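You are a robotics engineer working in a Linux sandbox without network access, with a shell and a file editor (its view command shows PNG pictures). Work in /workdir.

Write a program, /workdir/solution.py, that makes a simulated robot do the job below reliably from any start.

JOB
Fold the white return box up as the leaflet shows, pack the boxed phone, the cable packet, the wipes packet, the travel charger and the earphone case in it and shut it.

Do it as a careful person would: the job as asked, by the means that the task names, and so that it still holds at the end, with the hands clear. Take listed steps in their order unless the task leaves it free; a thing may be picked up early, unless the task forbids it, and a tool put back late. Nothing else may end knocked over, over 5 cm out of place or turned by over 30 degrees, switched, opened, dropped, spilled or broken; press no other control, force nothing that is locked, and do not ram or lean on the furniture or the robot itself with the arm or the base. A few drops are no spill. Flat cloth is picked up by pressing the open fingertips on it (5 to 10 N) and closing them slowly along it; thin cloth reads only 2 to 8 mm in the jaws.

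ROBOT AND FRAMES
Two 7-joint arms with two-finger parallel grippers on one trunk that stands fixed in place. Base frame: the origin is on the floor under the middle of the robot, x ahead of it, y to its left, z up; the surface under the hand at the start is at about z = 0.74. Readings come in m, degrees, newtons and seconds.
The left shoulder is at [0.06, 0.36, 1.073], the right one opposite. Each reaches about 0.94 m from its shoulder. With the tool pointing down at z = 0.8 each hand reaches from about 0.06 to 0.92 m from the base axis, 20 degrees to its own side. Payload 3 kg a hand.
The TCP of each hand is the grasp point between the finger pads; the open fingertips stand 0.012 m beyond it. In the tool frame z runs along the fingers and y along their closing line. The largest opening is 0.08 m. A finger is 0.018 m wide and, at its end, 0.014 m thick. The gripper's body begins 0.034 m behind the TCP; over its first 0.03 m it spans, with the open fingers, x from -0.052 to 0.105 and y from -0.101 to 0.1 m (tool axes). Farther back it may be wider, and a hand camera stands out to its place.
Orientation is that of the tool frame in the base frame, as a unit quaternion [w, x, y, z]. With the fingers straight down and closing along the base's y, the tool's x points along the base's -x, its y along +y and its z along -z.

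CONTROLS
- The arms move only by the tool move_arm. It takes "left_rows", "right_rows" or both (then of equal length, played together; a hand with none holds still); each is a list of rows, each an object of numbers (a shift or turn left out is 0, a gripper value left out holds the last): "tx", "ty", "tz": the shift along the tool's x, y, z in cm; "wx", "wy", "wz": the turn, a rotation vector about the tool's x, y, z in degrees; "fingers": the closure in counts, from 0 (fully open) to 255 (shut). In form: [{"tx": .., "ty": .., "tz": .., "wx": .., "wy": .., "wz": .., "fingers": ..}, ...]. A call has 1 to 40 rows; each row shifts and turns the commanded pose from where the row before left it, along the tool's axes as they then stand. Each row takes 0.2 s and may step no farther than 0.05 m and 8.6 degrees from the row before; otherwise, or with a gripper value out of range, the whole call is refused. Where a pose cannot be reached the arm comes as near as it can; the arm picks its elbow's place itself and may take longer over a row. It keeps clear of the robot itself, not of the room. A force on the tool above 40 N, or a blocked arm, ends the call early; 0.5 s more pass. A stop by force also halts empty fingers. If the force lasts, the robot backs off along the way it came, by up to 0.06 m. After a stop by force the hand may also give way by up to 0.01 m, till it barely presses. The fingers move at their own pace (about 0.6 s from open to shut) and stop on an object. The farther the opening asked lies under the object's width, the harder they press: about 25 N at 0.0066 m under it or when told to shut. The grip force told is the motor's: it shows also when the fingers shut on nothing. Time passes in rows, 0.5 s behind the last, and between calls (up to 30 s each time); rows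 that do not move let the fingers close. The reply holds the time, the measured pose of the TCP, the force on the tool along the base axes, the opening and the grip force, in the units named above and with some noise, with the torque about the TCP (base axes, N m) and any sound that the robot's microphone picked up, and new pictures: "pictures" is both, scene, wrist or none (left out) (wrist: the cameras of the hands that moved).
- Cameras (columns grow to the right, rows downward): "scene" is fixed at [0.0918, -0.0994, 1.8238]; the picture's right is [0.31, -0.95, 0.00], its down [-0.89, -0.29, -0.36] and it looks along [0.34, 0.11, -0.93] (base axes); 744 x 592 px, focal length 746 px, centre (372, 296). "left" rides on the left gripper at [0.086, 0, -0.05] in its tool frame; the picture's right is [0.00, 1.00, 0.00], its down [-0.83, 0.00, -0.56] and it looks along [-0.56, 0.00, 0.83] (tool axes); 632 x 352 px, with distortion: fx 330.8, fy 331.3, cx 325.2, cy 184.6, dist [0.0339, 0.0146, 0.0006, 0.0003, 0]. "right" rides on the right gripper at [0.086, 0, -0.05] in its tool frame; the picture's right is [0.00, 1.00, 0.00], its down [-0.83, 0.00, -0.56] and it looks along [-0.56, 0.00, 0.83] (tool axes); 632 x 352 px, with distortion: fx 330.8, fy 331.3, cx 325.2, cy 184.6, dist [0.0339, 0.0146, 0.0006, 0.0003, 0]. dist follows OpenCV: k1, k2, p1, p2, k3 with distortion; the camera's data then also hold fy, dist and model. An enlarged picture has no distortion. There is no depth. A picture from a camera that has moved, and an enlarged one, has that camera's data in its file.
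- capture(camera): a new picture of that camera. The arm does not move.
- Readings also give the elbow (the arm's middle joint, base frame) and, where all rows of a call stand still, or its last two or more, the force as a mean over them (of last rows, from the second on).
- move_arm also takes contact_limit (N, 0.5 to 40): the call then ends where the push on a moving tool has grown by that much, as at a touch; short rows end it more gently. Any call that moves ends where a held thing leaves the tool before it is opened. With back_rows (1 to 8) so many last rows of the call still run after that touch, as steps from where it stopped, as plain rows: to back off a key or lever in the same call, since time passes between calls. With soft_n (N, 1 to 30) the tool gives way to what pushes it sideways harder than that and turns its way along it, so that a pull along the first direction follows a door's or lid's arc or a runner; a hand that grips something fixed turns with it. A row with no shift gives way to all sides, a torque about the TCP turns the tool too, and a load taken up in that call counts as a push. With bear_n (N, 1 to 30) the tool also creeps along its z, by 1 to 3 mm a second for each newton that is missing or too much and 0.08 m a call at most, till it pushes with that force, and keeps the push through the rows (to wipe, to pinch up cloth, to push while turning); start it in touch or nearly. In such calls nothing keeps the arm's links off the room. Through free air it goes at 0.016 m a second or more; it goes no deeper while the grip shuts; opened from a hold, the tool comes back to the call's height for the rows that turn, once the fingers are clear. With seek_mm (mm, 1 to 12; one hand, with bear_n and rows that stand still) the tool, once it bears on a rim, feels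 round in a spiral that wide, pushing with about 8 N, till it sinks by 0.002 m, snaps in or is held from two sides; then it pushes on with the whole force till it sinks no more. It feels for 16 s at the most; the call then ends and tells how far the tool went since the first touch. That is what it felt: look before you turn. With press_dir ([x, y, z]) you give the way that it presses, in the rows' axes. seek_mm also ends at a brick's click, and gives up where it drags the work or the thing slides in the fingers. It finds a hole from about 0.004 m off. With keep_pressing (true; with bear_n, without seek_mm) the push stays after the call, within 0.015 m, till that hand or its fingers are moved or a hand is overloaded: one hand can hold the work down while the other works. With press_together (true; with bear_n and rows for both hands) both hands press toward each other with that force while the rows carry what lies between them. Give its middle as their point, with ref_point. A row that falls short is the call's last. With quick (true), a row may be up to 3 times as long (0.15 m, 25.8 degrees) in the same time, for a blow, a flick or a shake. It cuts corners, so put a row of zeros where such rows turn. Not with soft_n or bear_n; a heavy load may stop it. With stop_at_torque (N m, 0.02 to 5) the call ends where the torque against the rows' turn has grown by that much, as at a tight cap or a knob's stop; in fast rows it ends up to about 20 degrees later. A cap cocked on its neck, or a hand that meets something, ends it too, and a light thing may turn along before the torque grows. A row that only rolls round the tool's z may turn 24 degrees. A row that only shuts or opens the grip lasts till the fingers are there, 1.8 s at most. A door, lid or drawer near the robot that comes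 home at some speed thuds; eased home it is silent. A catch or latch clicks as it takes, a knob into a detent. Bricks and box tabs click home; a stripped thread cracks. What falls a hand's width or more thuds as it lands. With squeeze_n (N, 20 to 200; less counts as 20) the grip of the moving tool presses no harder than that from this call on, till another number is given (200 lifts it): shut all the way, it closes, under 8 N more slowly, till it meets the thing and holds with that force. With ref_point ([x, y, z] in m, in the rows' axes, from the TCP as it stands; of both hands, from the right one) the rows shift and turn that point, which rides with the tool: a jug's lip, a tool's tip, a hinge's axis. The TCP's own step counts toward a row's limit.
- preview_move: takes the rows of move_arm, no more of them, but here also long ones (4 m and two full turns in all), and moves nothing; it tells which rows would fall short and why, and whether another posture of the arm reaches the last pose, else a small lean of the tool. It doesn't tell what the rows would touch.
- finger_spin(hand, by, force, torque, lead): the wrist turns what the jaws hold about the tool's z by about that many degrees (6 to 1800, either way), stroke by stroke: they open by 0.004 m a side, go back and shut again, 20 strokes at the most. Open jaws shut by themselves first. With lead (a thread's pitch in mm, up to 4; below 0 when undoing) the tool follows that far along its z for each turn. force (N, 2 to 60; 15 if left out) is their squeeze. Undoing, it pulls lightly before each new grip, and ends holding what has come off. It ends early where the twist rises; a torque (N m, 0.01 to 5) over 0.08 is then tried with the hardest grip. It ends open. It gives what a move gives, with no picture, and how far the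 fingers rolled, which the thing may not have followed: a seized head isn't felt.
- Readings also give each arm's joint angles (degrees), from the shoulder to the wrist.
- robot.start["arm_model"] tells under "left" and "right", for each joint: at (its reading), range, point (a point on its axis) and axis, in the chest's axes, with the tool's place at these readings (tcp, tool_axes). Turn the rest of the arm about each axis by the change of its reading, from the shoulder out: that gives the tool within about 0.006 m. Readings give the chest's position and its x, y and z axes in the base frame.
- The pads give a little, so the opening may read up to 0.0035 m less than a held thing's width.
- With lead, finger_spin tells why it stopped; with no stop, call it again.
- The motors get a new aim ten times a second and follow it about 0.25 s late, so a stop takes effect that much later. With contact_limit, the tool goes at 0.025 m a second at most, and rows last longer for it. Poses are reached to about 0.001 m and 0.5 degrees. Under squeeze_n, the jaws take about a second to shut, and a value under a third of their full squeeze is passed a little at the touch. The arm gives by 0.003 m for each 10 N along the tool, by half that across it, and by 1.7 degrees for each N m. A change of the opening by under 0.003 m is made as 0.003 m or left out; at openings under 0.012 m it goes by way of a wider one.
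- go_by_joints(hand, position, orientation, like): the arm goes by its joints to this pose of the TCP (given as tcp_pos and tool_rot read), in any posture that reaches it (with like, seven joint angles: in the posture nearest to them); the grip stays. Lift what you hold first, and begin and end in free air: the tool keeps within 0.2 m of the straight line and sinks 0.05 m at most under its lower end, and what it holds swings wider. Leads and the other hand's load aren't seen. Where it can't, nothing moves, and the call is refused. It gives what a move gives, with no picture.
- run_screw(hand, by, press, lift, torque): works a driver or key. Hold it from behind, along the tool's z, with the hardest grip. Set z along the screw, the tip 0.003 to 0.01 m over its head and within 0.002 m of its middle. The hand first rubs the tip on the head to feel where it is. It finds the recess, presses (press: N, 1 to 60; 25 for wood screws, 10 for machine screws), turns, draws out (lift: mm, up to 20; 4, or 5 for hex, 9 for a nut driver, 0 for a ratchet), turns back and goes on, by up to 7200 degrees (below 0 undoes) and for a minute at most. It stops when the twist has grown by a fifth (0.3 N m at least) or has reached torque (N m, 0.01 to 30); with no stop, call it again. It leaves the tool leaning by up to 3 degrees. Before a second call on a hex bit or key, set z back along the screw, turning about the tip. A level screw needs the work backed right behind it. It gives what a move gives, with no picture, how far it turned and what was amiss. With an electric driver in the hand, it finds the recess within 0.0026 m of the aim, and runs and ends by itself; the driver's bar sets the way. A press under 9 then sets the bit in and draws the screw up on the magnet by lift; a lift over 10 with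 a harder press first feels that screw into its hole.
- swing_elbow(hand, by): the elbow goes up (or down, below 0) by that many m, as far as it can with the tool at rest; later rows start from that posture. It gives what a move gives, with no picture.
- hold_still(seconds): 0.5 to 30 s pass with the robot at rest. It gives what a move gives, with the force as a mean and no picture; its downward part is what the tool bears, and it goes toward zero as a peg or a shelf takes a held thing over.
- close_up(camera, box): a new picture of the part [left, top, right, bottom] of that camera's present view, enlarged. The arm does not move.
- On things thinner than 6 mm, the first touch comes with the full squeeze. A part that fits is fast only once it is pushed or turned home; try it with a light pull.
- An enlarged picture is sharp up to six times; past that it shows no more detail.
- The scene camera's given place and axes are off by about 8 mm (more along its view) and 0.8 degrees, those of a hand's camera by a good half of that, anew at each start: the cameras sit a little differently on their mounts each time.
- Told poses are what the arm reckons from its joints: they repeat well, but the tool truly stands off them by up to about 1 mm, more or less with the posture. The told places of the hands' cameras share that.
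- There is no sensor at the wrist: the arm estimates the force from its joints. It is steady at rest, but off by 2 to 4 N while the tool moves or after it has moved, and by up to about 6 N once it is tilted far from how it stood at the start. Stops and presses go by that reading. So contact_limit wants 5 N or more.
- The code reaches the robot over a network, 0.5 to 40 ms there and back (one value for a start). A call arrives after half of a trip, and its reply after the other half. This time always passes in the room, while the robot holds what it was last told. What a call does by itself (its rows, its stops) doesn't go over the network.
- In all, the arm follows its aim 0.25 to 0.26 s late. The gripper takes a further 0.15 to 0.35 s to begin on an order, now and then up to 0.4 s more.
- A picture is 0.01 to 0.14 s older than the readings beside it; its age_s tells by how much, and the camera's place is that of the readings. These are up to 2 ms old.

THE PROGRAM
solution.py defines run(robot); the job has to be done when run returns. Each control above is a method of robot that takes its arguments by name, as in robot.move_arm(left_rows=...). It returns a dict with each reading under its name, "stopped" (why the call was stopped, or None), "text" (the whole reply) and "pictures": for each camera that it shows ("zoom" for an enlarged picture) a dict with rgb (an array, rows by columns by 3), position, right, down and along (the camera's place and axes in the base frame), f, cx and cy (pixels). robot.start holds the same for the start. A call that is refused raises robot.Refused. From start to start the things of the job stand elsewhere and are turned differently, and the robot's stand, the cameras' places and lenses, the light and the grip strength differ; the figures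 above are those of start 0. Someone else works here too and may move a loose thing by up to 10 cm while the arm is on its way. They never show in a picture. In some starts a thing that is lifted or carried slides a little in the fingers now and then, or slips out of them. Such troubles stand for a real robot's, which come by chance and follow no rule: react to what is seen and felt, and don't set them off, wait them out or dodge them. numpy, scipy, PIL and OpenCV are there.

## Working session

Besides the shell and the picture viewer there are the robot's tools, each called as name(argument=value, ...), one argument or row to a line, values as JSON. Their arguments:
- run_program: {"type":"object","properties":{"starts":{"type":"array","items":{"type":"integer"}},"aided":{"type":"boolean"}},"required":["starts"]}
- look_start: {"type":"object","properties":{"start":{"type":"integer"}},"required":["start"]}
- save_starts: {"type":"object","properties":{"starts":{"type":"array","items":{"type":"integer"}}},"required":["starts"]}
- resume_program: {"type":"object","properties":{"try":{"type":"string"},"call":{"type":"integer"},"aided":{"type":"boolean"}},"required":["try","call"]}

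Start 0 reads:
t: 0.0
left_tcp_pos: [0.499, 0.2079, 1.0663]
left_tool_rot: [0.0, 0.0, 1.0, 0.0]
left_ft_force: [0.0, 0.0, 0.0]
left_ft_torque: [0.0, 0.0, 0.0]
left_gripper_width: 0.08
left_finger_force: 0.0
left_joint angles: [11.2, -13.9, 7.5, 134.7, 2.1, 59.1, 17.4]
left_elbow: [0.061, 0.3489, 1.3991]
right_tcp_pos: [0.5499, -0.2896, 1.0296]
right_tool_rot: [0.0, 0.0, 1.0, 0.0]
right_ft_force: [0.0, 0.0, 0.0]
right_ft_torque: [0.0, 0.0, 0.0]
right_gripper_width: 0.08
right_finger_force: 0.0
right_joint angles: [5.2, -6.2, 3.0, 132.2, 0.4, 53.9, 7.9]
right_elbow: [0.1071, -0.351, 1.3959]
chest position: [-0.0001, 0.0001, 1.073]
chest axes: [[1.0, 0.0, 0.0], [0.0, 1.0, 0.0], [0.0, 0.0, 1.0]]
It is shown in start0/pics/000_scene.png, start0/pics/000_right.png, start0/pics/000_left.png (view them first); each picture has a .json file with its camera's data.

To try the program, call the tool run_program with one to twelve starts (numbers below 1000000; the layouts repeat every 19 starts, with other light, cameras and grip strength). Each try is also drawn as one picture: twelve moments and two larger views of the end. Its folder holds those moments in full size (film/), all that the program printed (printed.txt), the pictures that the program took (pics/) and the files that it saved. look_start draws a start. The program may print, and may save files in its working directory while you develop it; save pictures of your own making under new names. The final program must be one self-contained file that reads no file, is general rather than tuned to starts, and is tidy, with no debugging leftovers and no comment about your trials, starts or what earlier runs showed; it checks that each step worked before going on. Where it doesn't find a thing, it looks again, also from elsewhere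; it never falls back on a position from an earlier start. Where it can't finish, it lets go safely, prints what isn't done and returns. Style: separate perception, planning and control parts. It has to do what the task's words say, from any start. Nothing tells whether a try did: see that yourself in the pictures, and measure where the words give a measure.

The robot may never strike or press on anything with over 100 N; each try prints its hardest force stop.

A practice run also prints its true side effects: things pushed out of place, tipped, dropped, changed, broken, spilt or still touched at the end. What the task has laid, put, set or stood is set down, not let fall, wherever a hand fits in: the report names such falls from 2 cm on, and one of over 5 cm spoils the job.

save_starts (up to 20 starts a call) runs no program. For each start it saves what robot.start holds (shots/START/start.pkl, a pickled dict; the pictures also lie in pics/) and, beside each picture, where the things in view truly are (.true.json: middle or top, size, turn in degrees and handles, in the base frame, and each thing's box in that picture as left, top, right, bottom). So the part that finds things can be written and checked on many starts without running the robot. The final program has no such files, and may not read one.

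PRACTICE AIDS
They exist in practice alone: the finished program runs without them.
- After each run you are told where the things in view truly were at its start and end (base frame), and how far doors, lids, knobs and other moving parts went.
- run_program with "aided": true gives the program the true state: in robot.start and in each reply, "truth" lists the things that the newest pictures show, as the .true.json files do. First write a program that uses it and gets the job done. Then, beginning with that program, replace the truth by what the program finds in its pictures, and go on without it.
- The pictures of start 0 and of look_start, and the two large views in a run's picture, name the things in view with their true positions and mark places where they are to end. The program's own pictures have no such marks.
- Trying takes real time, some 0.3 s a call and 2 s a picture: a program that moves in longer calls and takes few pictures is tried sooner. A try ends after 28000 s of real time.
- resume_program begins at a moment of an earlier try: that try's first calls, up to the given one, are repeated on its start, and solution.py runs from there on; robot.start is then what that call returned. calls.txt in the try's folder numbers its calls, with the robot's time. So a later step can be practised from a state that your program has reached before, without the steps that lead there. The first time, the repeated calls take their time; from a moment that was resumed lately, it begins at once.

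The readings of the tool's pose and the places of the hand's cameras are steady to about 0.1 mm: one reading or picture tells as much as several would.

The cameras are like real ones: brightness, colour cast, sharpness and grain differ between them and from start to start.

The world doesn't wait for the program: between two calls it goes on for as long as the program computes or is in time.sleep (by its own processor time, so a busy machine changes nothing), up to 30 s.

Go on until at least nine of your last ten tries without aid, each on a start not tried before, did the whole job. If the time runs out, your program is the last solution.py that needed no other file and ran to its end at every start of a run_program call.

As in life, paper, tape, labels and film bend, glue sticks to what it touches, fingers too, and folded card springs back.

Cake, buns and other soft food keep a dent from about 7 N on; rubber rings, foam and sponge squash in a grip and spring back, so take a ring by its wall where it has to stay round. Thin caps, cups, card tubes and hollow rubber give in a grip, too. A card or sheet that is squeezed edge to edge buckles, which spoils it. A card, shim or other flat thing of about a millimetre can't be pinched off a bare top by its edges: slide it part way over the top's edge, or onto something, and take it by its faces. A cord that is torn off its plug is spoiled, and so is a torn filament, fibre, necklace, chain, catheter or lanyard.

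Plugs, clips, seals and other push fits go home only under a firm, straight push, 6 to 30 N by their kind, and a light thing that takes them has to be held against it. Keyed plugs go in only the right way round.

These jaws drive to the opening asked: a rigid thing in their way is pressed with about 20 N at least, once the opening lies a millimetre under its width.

```bash
cd /workdir; ls -laR . | head -50; nproc; free -g; python3 -V
```

```text
.:
total 16
drwxr-xr-x  4 agent agent 4096 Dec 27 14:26 .
drwxr-xr-x 22 root  root  4096 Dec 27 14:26 ..
drwxr-xr-x  2 agent agent 4096 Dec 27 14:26 pics
drwxr-xr-x  3 agent agent 4096 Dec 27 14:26 start0

./pics:
total 8
drwxr-xr-x 2 agent agent 4096 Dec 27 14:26 .
drwxr-xr-x 4 agent agent 4096 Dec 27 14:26 ..

./start0:
total 12
drwxr-xr-x 3 agent agent 4096 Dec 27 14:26 .
drwxr-xr-x 4 agent agent 4096 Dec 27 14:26 ..
drwxr-xr-x 2 agent agent 4096 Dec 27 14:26 pics

./start0/pics:
total 1288
drwxr-xr-x 2 agent agent   4096 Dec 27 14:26 .
drwxr-xr-x 3 agent agent   4096 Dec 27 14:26 ..
-rw-r--r-- 1 agent agent    270 Jan  1  1970 000_left.json
-rw-r--r-- 1 agent agent 303479 Jan  1  1970 000_left.png
-rw-r--r-- 1 agent agent    271 Jan  1  1970 000_right.json
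-rw-r--r-- 1 agent agent 335861 Jan  1  1970 000_right.png
-rw-r--r-- 1 agent agent    197 Jan  1  1970 000_scene.json
-rw-r--r-- 1 agent agent 652061 Jan  1  1970 000_scene.png
2
               total        used        free      shared  buff/cache   available
Mem:               3           0           3           0           0           3
Swap:              0           0           0
Python 3.13.15
```

View /workdir/start0/pics/000_scene.png

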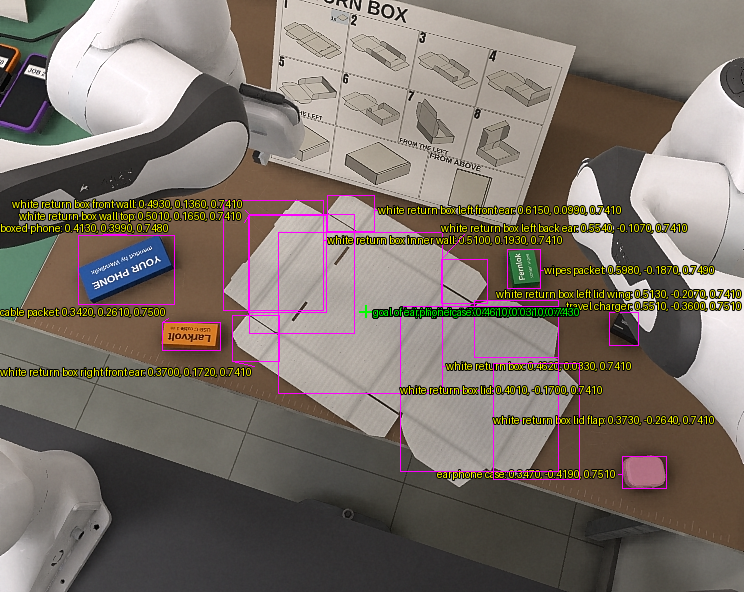

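View /workdir/start0/pics/000_right.png

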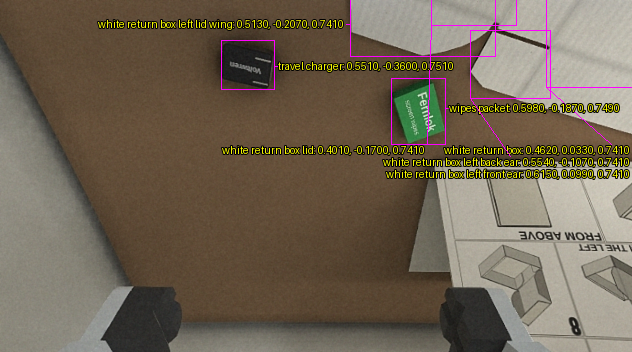

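View /workdir/start0/pics/000_left.png

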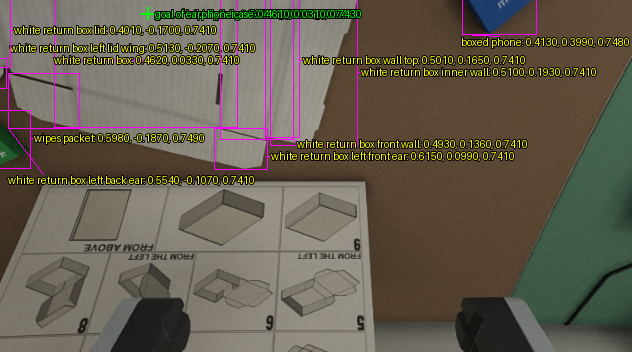

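save_starts(
  starts=[0,1,2,3,4,5,6,7,8,9,10,11,12,13,14,15,16,17,18],
)

```text
shots/0: start.pkl, pics/000_scene.true.json, pics/000_right.true.json, pics/000_left.true.json
shots/1: start.pkl, pics/000_scene.true.json, pics/000_right.true.json, pics/000_left.true.json
shots/2: start.pkl, pics/000_scene.true.json, pics/000_right.true.json, pics/000_left.true.json
shots/3: start.pkl, pics/000_scene.true.json, pics/000_right.true.json, pics/000_left.true.json
shots/4: start.pkl, pics/000_scene.true.json, pics/000_right.true.json, pics/000_left.true.json
shots/5: start.pkl, pics/000_scene.true.json, pics/000_right.true.json, pics/000_left.true.json
shots/6: start.pkl, pics/000_scene.true.json, pics/000_right.true.json, pics/000_left.true.json
shots/7: start.pkl, pics/000_scene.true.json, pics/000_right.true.json, pics/000_left.true.json
shots/8: start.pkl, pics/000_scene.true.json, pics/000_right.true.json, pics/000_left.true.json
shots/9: start.pkl, pics/000_scene.true.json, pics/000_right.true.json, pics/000_left.true.json
shots/10: start.pkl, pics/000_scene.true.json, pics/000_right.true.json, pics/000_left.true.json
shots/11: start.pkl, pics/000_scene.true.json, pics/000_right.true.json, pics/000_left.true.json
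shots/12: start.pkl, pics/000_scene.true.json, pics/000_right.true.json, pics/000_left.true.json
shots/13: start.pkl, pics/000_scene.true.json, pics/000_right.true.json, pics/000_left.true.json
shots/14: start.pkl, pics/000_scene.true.json, pics/000_right.true.json, pics/000_left.true.json
shots/15: start.pkl, pics/000_scene.true.json, pics/000_right.true.json, pics/000_left.true.json
shots/16: start.pkl, pics/000_scene.true.json, pics/000_right.true.json, pics/000_left.true.json
shots/17: start.pkl, pics/000_scene.true.json, pics/000_right.true.json, pics/000_left.true.json
shots/18: start.pkl, pics/000_scene.true.json, pics/000_right.true.json, pics/000_left.true.json
```

```bash
cd /workdir; cat start0/pics/*.json; pip list 2>/dev/null
```

```text
{"position": [0.4139, 0.2072, 1.1162], "right": [0.002, 1.0, 0.0002], "down": [0.8264, -0.0017, 0.563], "along": [0.563, -0.0009, -0.8264], "f": 330.8, "cx": 325.2, "cy": 184.6, "fy": 331.3, "dist": [0.0339, 0.0146, 0.0006, 0.0003, 0], "model": "radial", "age_s": 0.033}{"position": [0.463, -0.2887, 1.08], "right": [0.0019, 1.0, 0.0004], "down": [0.8265, -0.0018, 0.5629], "along": [0.5629, -0.0008, -0.8265], "f": 330.8, "cx": 325.2, "cy": 184.6, "fy": 331.3, "dist": [0.0339, 0.0146, 0.0006, 0.0003, 0], "model": "radial", "age_s": 0.034}{"position": [0.0918, -0.0994, 1.8238], "right": [0.3066, -0.9518, 0.0], "down": [-0.8879, -0.286, -0.3603], "along": [0.343, 0.1105, -0.9328], "f": 746.0, "cx": 372.0, "cy": 296.0, "age_s": 0.048}
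```

```bash
cd /workdir; ls -R shots/0; python3 -c "
import json
for t in json.load(open('shots/0/pics/000_scene.true.json')): print(t)
"; cat shots/0/pics/000_scene.true.json | head -c 1500; python3 -c "
import pickle
s=pickle.load(open('shots/0/start.pkl','rb'))
for k,v in s.items():
    if k=='pictures': print({c:list(p.keys()) for c,p in v.items()})
    else: print(k,v)
"
```

```text
shots/0:
pics
start.pkl

shots/0/pics:
000_left.json
000_left.png
000_left.true.json
000_right.json
000_right.png
000_right.true.json
000_scene.json
000_scene.png
000_scene.true.json
time_s
things
{"time_s": 0.0, "things": [{"name": "white return box", "centre": [0.462, 0.033, 0.741], "size": [0.203, 0.163, 0.003], "yaw": 163.0, "tilt": 0, "foot_top_z": [0.74, 0.743], "box": [278, 232, 442, 393]}, {"name": "boxed phone", "centre": [0.413, 0.399, 0.748], "size": [0.132, 0.058, 0.017], "yaw": 134.0, "tilt": 0, "foot_top_z": [0.74, 0.757], "box": [78, 235, 174, 304]}, {"name": "white return box inside", "top": [0.461, 0.031, 0.743], "size": [0.176, 0.126], "yaw": 163.0}, {"name": "cable packet", "centre": [0.342, 0.261, 0.75], "size": [0.08, 0.034, 0.02], "yaw": 105.0, "tilt": 0, "foot_top_z": [0.74, 0.76], "box": [162, 322, 220, 350]}, {"name": "wipes packet", "centre": [0.598, -0.187, 0.749], "size": [0.055, 0.04, 0.018], "yaw": 23.0, "tilt": 0, "foot_top_z": [0.74, 0.758], "box": [507, 249, 540, 288]}, {"name": "travel charger", "centre": [0.551, -0.36, 0.751], "size": [0.046, 0.034, 0.022], "yaw": -103.0, "tilt": 0, "foot_top_z": [0.74, 0.762], "box": [609, 312, 638, 345]}, {"name": "earphone case", "centre": [0.347, -0.419, 0.751], "size": [0.054, 0.042, 0.022], "yaw": 111.0, "tilt": 0, "foot_top_z": [0.74, 0.762], "box": [622, 456, 666, 488]}, {"name": "white return box left lid wing",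 "centre": [0.513, -0.207, 0.741], "handles": [[0.525, -0.223, 0.741]], "moves": "turns", "axis": [-0.29, -0.96, 0.0], "pivot": [0.494, -0.198, 0.741], "now": 0.0, "shut_open": [90.0, 0.0], "box": [474, 300, 558, 357]}, {"name": "white return box inner wall", "centre": [0.51, 0.193, 0.stopped None
text t: 0.0
left_tcp_pos: [0.499, 0.2079, 1.0663]
left_tool_rot: [0.0, 0.0, 1.0, 0.0]
left_ft_force: [0.0, 0.0, 0.0]
left_ft_torque: [0.0, 0.0, 0.0]
left_gripper_width: 0.08
left_finger_force: 0.0
left_joint angles: [11.2, -13.9, 7.5, 134.7, 2.1, 59.1, 17.4]
left_elbow: [0.061, 0.3489, 1.3991]
right_tcp_pos: [0.5499, -0.2896, 1.0296]
right_tool_rot: [0.0, 0.0, 1.0, 0.0]
right_ft_force: [0.0, 0.0, 0.0]
right_ft_torque: [0.0, 0.0, 0.0]
right_gripper_width: 0.08
right_finger_force: 0.0
right_joint angles: [5.2, -6.2, 3.0, 132.2, 0.4, 53.9, 7.9]
right_elbow: [0.1071, -0.351, 1.3959]
chest position: [-0.0001, 0.0001, 1.073]
chest axes: [[1.0, 0.0, 0.0], [0.0, 1.0, 0.0], [0.0, 0.0, 1.0]]
t 0.0
left_tcp_pos [0.499, 0.2079, 1.0663]
left_tool_rot [0.0, 0.0, 1.0, 0.0]
left_ft_force [0.0, 0.0, 0.0]
left_ft_torque [0.0, 0.0, 0.0]
left_gripper_width 0.08
left_finger_force 0.0
left_joint angles [11.2, -13.9, 7.5, 134.7, 2.1, 59.1, 17.4]
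left_elbow [0.061, 0.3489, 1.3991]
right_tcp_pos [0.5499, -0.2896, 1.0296]
right_tool_rot [0.0, 0.0, 1.0, 0.0]
right_ft_force [0.0, 0.0, 0.0]
right_ft_torque [0.0, 0.0, 0.0]
right_gripper_width 0.08
right_finger_force 0.0
right_joint angles [5.2, -6.2, 3.0, 132.2, 0.4, 53.9, 7.9]
right_elbow [0.1071, -0.351, 1.3959]
chest position [-0.0001, 0.0001, 1.073]
chest axes [[1.0, 0.0, 0.0], [0.0, 1.0, 0.0], [0.0, 0.0, 1.0]]
{'scene': ['position', 'right', 'down', 'along', 'f', 'cx', 'cy', 'age_s', 'rgb'], 'right': ['position', 'right', 'down', 'along', 'f', 'cx', 'cy', 'fy', 'dist', 'model', 'age_s', 'rgb'], 'left': ['position', 'right', 'down', 'along', 'f', 'cx', 'cy', 'fy', 'dist', 'model', 'age_s', 'rgb']}
arm_model {'left': {'at': [11.25, -13.93, 7.49, 134.71, 2.09, 59.09, 17.41], 'range': [[-164.0, 164.0], [-99.0, 99.0], [-164.0, 164.0], [6.0, 174.0], [-164.0, 164.0], [-33.0, 179.0], [-209.0, 119.0]], 'point': [[0.06, 0.36, 0.0], [0.06, 0.36, 0.0], [-0.0146, 0.3748, 0.3067], [0.0612, 0.3488, 0.3264], [0.415, 0.2344, 0.2001], [0.415, 0.2344, 0.2001], [0.499, 0.208, 0.0931]], 'axis': [[0.0, 0.0, -1.0], [0.195, 0.9808, 0.0], [0.2361, -0.0469, -0.9706], [0.3175, 0.9477, 0.0314], [-0.8187, 0.2573, 0.5133], [0.2999, 0.954, 0.0001], [-0.0006, 0.0, 1.0]], 'slides': [False, False, False, False, False, False, False], 'tcp': [0.4991, 0.208, -0.0069], 'tool_axes': [[-1.0, 0.0007, -0.0006], [0.0007, 1.0, 0.0], [0.0006, 0.0, -1.0]]}, 'right': {'at': [5.19, -6.2, 2.96, 132.25, 0.4, 53.94, 7.93], 'range': [[-164.0, 164.0], [-99.0, 99.0], [-164.0, 164.0], [6.0, 174.0], [-164.0, 164.0], [-33.0, 179.0], [-209.0, 119.0]], 'point': [[0.06, -0.36, 0.0], [0.06, -0.36, 0.0], [0.026, -0.3631, 0.3142], [0.1072, -0.3514, 0.323], [0.4627, -0.3015, 0.1637], [0.4627, -0.3015, 0.1637], [0.5499, -0.2894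, 0.0567]], 'axis': [[0.0, 0.0, 1.0], [-0.0905, 0.9959, 0.0], [-0.1075, -0.0098, 0.9942], [-0.1416, 0.9899, -0.0056], [0.8008, 0.1112, -0.5886], [-0.1375, 0.9905, 0.0], [0.0, 0.0001, -1.0]], 'slides': [False, False, False, False, False, False, False], 'tcp': [0.5499, -0.2894, -0.0433], 'tool_axes': [[-1.0, 0.0004, 0.0], [0.0004, 1.0, 0.0001], [0.0, 0.0001, -1.0]]}}
```

View /workdir/shots/0/pics/000_scene.png

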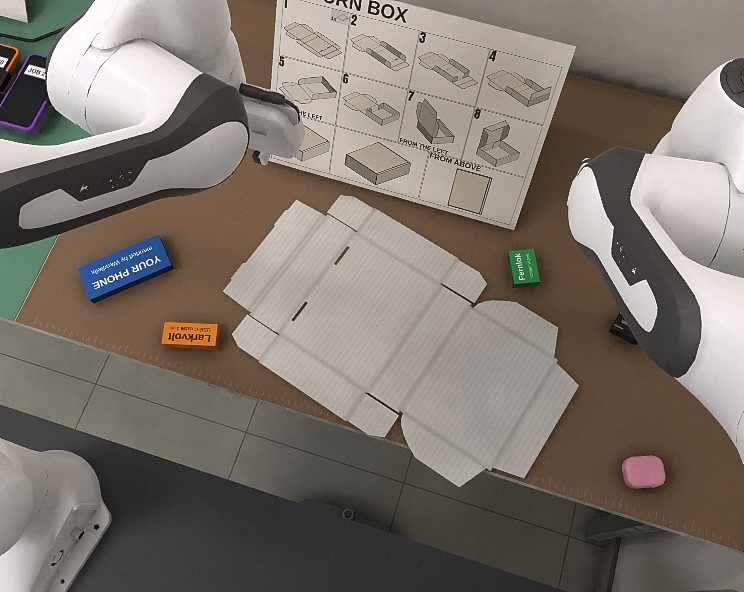

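```bash
cd /workdir; python3 -c "
import json
for t in json.load(open('shots/0/pics/000_scene.true.json'))['things']: print(t)
"; python3 -c "
from PIL import Image
import glob
for k,rng in enumerate([range(0,6),range(6,12),range(12,19)]):
    W=Image.new('RGB',(744*3,592*(2 if len(rng)<=6 else 3)))
    for i,s in enumerate(rng):
        W.paste(Image.open(f'shots/{s}/pics/000_scene.png'),(744*(i%3),592*(i//3)))
    W.save(f'pics/all{k}.png')
"
```

```text
{'name': 'white return box', 'centre': [0.462, 0.033, 0.741], 'size': [0.203, 0.163, 0.003], 'yaw': 163.0, 'tilt': 0, 'foot_top_z': [0.74, 0.743], 'box': [278, 232, 442, 393]}
{'name': 'boxed phone', 'centre': [0.413, 0.399, 0.748], 'size': [0.132, 0.058, 0.017], 'yaw': 134.0, 'tilt': 0, 'foot_top_z': [0.74, 0.757], 'box': [78, 235, 174, 304]}
{'name': 'white return box inside', 'top': [0.461, 0.031, 0.743], 'size': [0.176, 0.126], 'yaw': 163.0}
{'name': 'cable packet', 'centre': [0.342, 0.261, 0.75], 'size': [0.08, 0.034, 0.02], 'yaw': 105.0, 'tilt': 0, 'foot_top_z': [0.74, 0.76], 'box': [162, 322, 220, 350]}
{'name': 'wipes packet', 'centre': [0.598, -0.187, 0.749], 'size': [0.055, 0.04, 0.018], 'yaw': 23.0, 'tilt': 0, 'foot_top_z': [0.74, 0.758], 'box': [507, 249, 540, 288]}
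{'name': 'travel charger', 'centre': [0.551, -0.36, 0.751], 'size': [0.046, 0.034, 0.022], 'yaw': -103.0, 'tilt': 0, 'foot_top_z': [0.74, 0.762], 'box': [609, 312, 638, 345]}
{'name': 'earphone case', 'centre': [0.347, -0.419, 0.751], 'size': [0.054, 0.042, 0.022], 'yaw': 111.0, 'tilt': 0, 'foot_top_z': [0.74, 0.762], 'box': [622, 456, 666, 488]}
{'name': 'white return box left lid wing', 'centre': [0.513, -0.207, 0.741], 'handles': [[0.525, -0.223, 0.741]], 'moves': 'turns', 'axis': [-0.29, -0.96, 0.0], 'pivot': [0.494, -0.198, 0.741], 'now': 0.0, 'shut_open': [90.0, 0.0], 'box': [474, 300, 558, 357]}
{'name': 'white return box inner wall', 'centre': [0.51, 0.193, 0.741], 'handles': [[0.515, 0.211, 0.741]], 'moves': 'turns', 'axis': [0.96, -0.29, 0.0], 'pivot': [0.502, 0.168, 0.741], 'now': -0.0, 'shut_open': [90.0, 0.0], 'box': [223, 200, 323, 310]}
{'name': 'white return box wall top', 'centre': [0.501, 0.165, 0.741], 'moves': 'turns', 'axis': [0.96, -0.29, 0.0], 'pivot': [0.5, 0.162, 0.741], 'now': -0.0, 'shut_open': [90.0, 0.0], 'box': [248, 215, 326, 312]}
{'name': 'white return box front wall', 'centre': [0.493, 0.136, 0.741], 'moves': 'turns', 'axis': [0.96, -0.29, 0.0], 'pivot': [0.485, 0.111, 0.741], 'now': -0.0, 'shut_open': [90.0, 0.0], 'box': [249, 214, 354, 333]}
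{'name': 'white return box lid flap', 'centre': [0.373, -0.264, 0.741], 'handles': [[0.369, -0.278, 0.741]], 'moves': 'turns', 'axis': [-0.96, 0.29, 0.0], 'pivot': [0.38, -0.243, 0.741], 'now': 0.0, 'shut_open': [90.0, 0.0], 'box': [493, 363, 579, 479]}
{'name': 'white return box left back ear', 'centre': [0.554, -0.107, 0.741], 'handles': [[0.537, -0.126, 0.741]], 'moves': 'turns', 'axis': [-0.96, 0.29, 0.0], 'pivot': [0.563, -0.079, 0.741], 'now': 0.0, 'shut_open': [90.0, 0.0], 'box': [441, 259, 487, 303]}
{'name': 'white return box lid', 'centre': [0.401, -0.17, 0.741], 'moves': 'turns', 'axis': [-0.96, 0.29, 0.0], 'pivot': [0.423, -0.096, 0.741], 'now': -0.0, 'shut_open': [90.0, 0.0], 'box': [400, 306, 558, 471]}
{'name': 'white return box right front ear', 'centre': [0.37, 0.172, 0.741], 'handles': [[0.38, 0.193, 0.741]], 'moves': 'turns', 'axis': [0.96, -0.29, 0.0], 'pivot': [0.361, 0.144, 0.741], 'now': -0.0, 'shut_open': [90.0, 0.0], 'box': [232, 315, 279, 361]}
{'name': 'white return box left front ear', 'centre': [0.615, 0.099, 0.741], 'handles': [[0.612, 0.124, 0.741]], 'moves': 'turns', 'axis': [0.96, -0.29, 0.0], 'pivot': [0.608, 0.071, 0.741], 'now': -0.0, 'shut_open': [90.0, 0.0], 'box': [327, 195, 374, 231]}
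```

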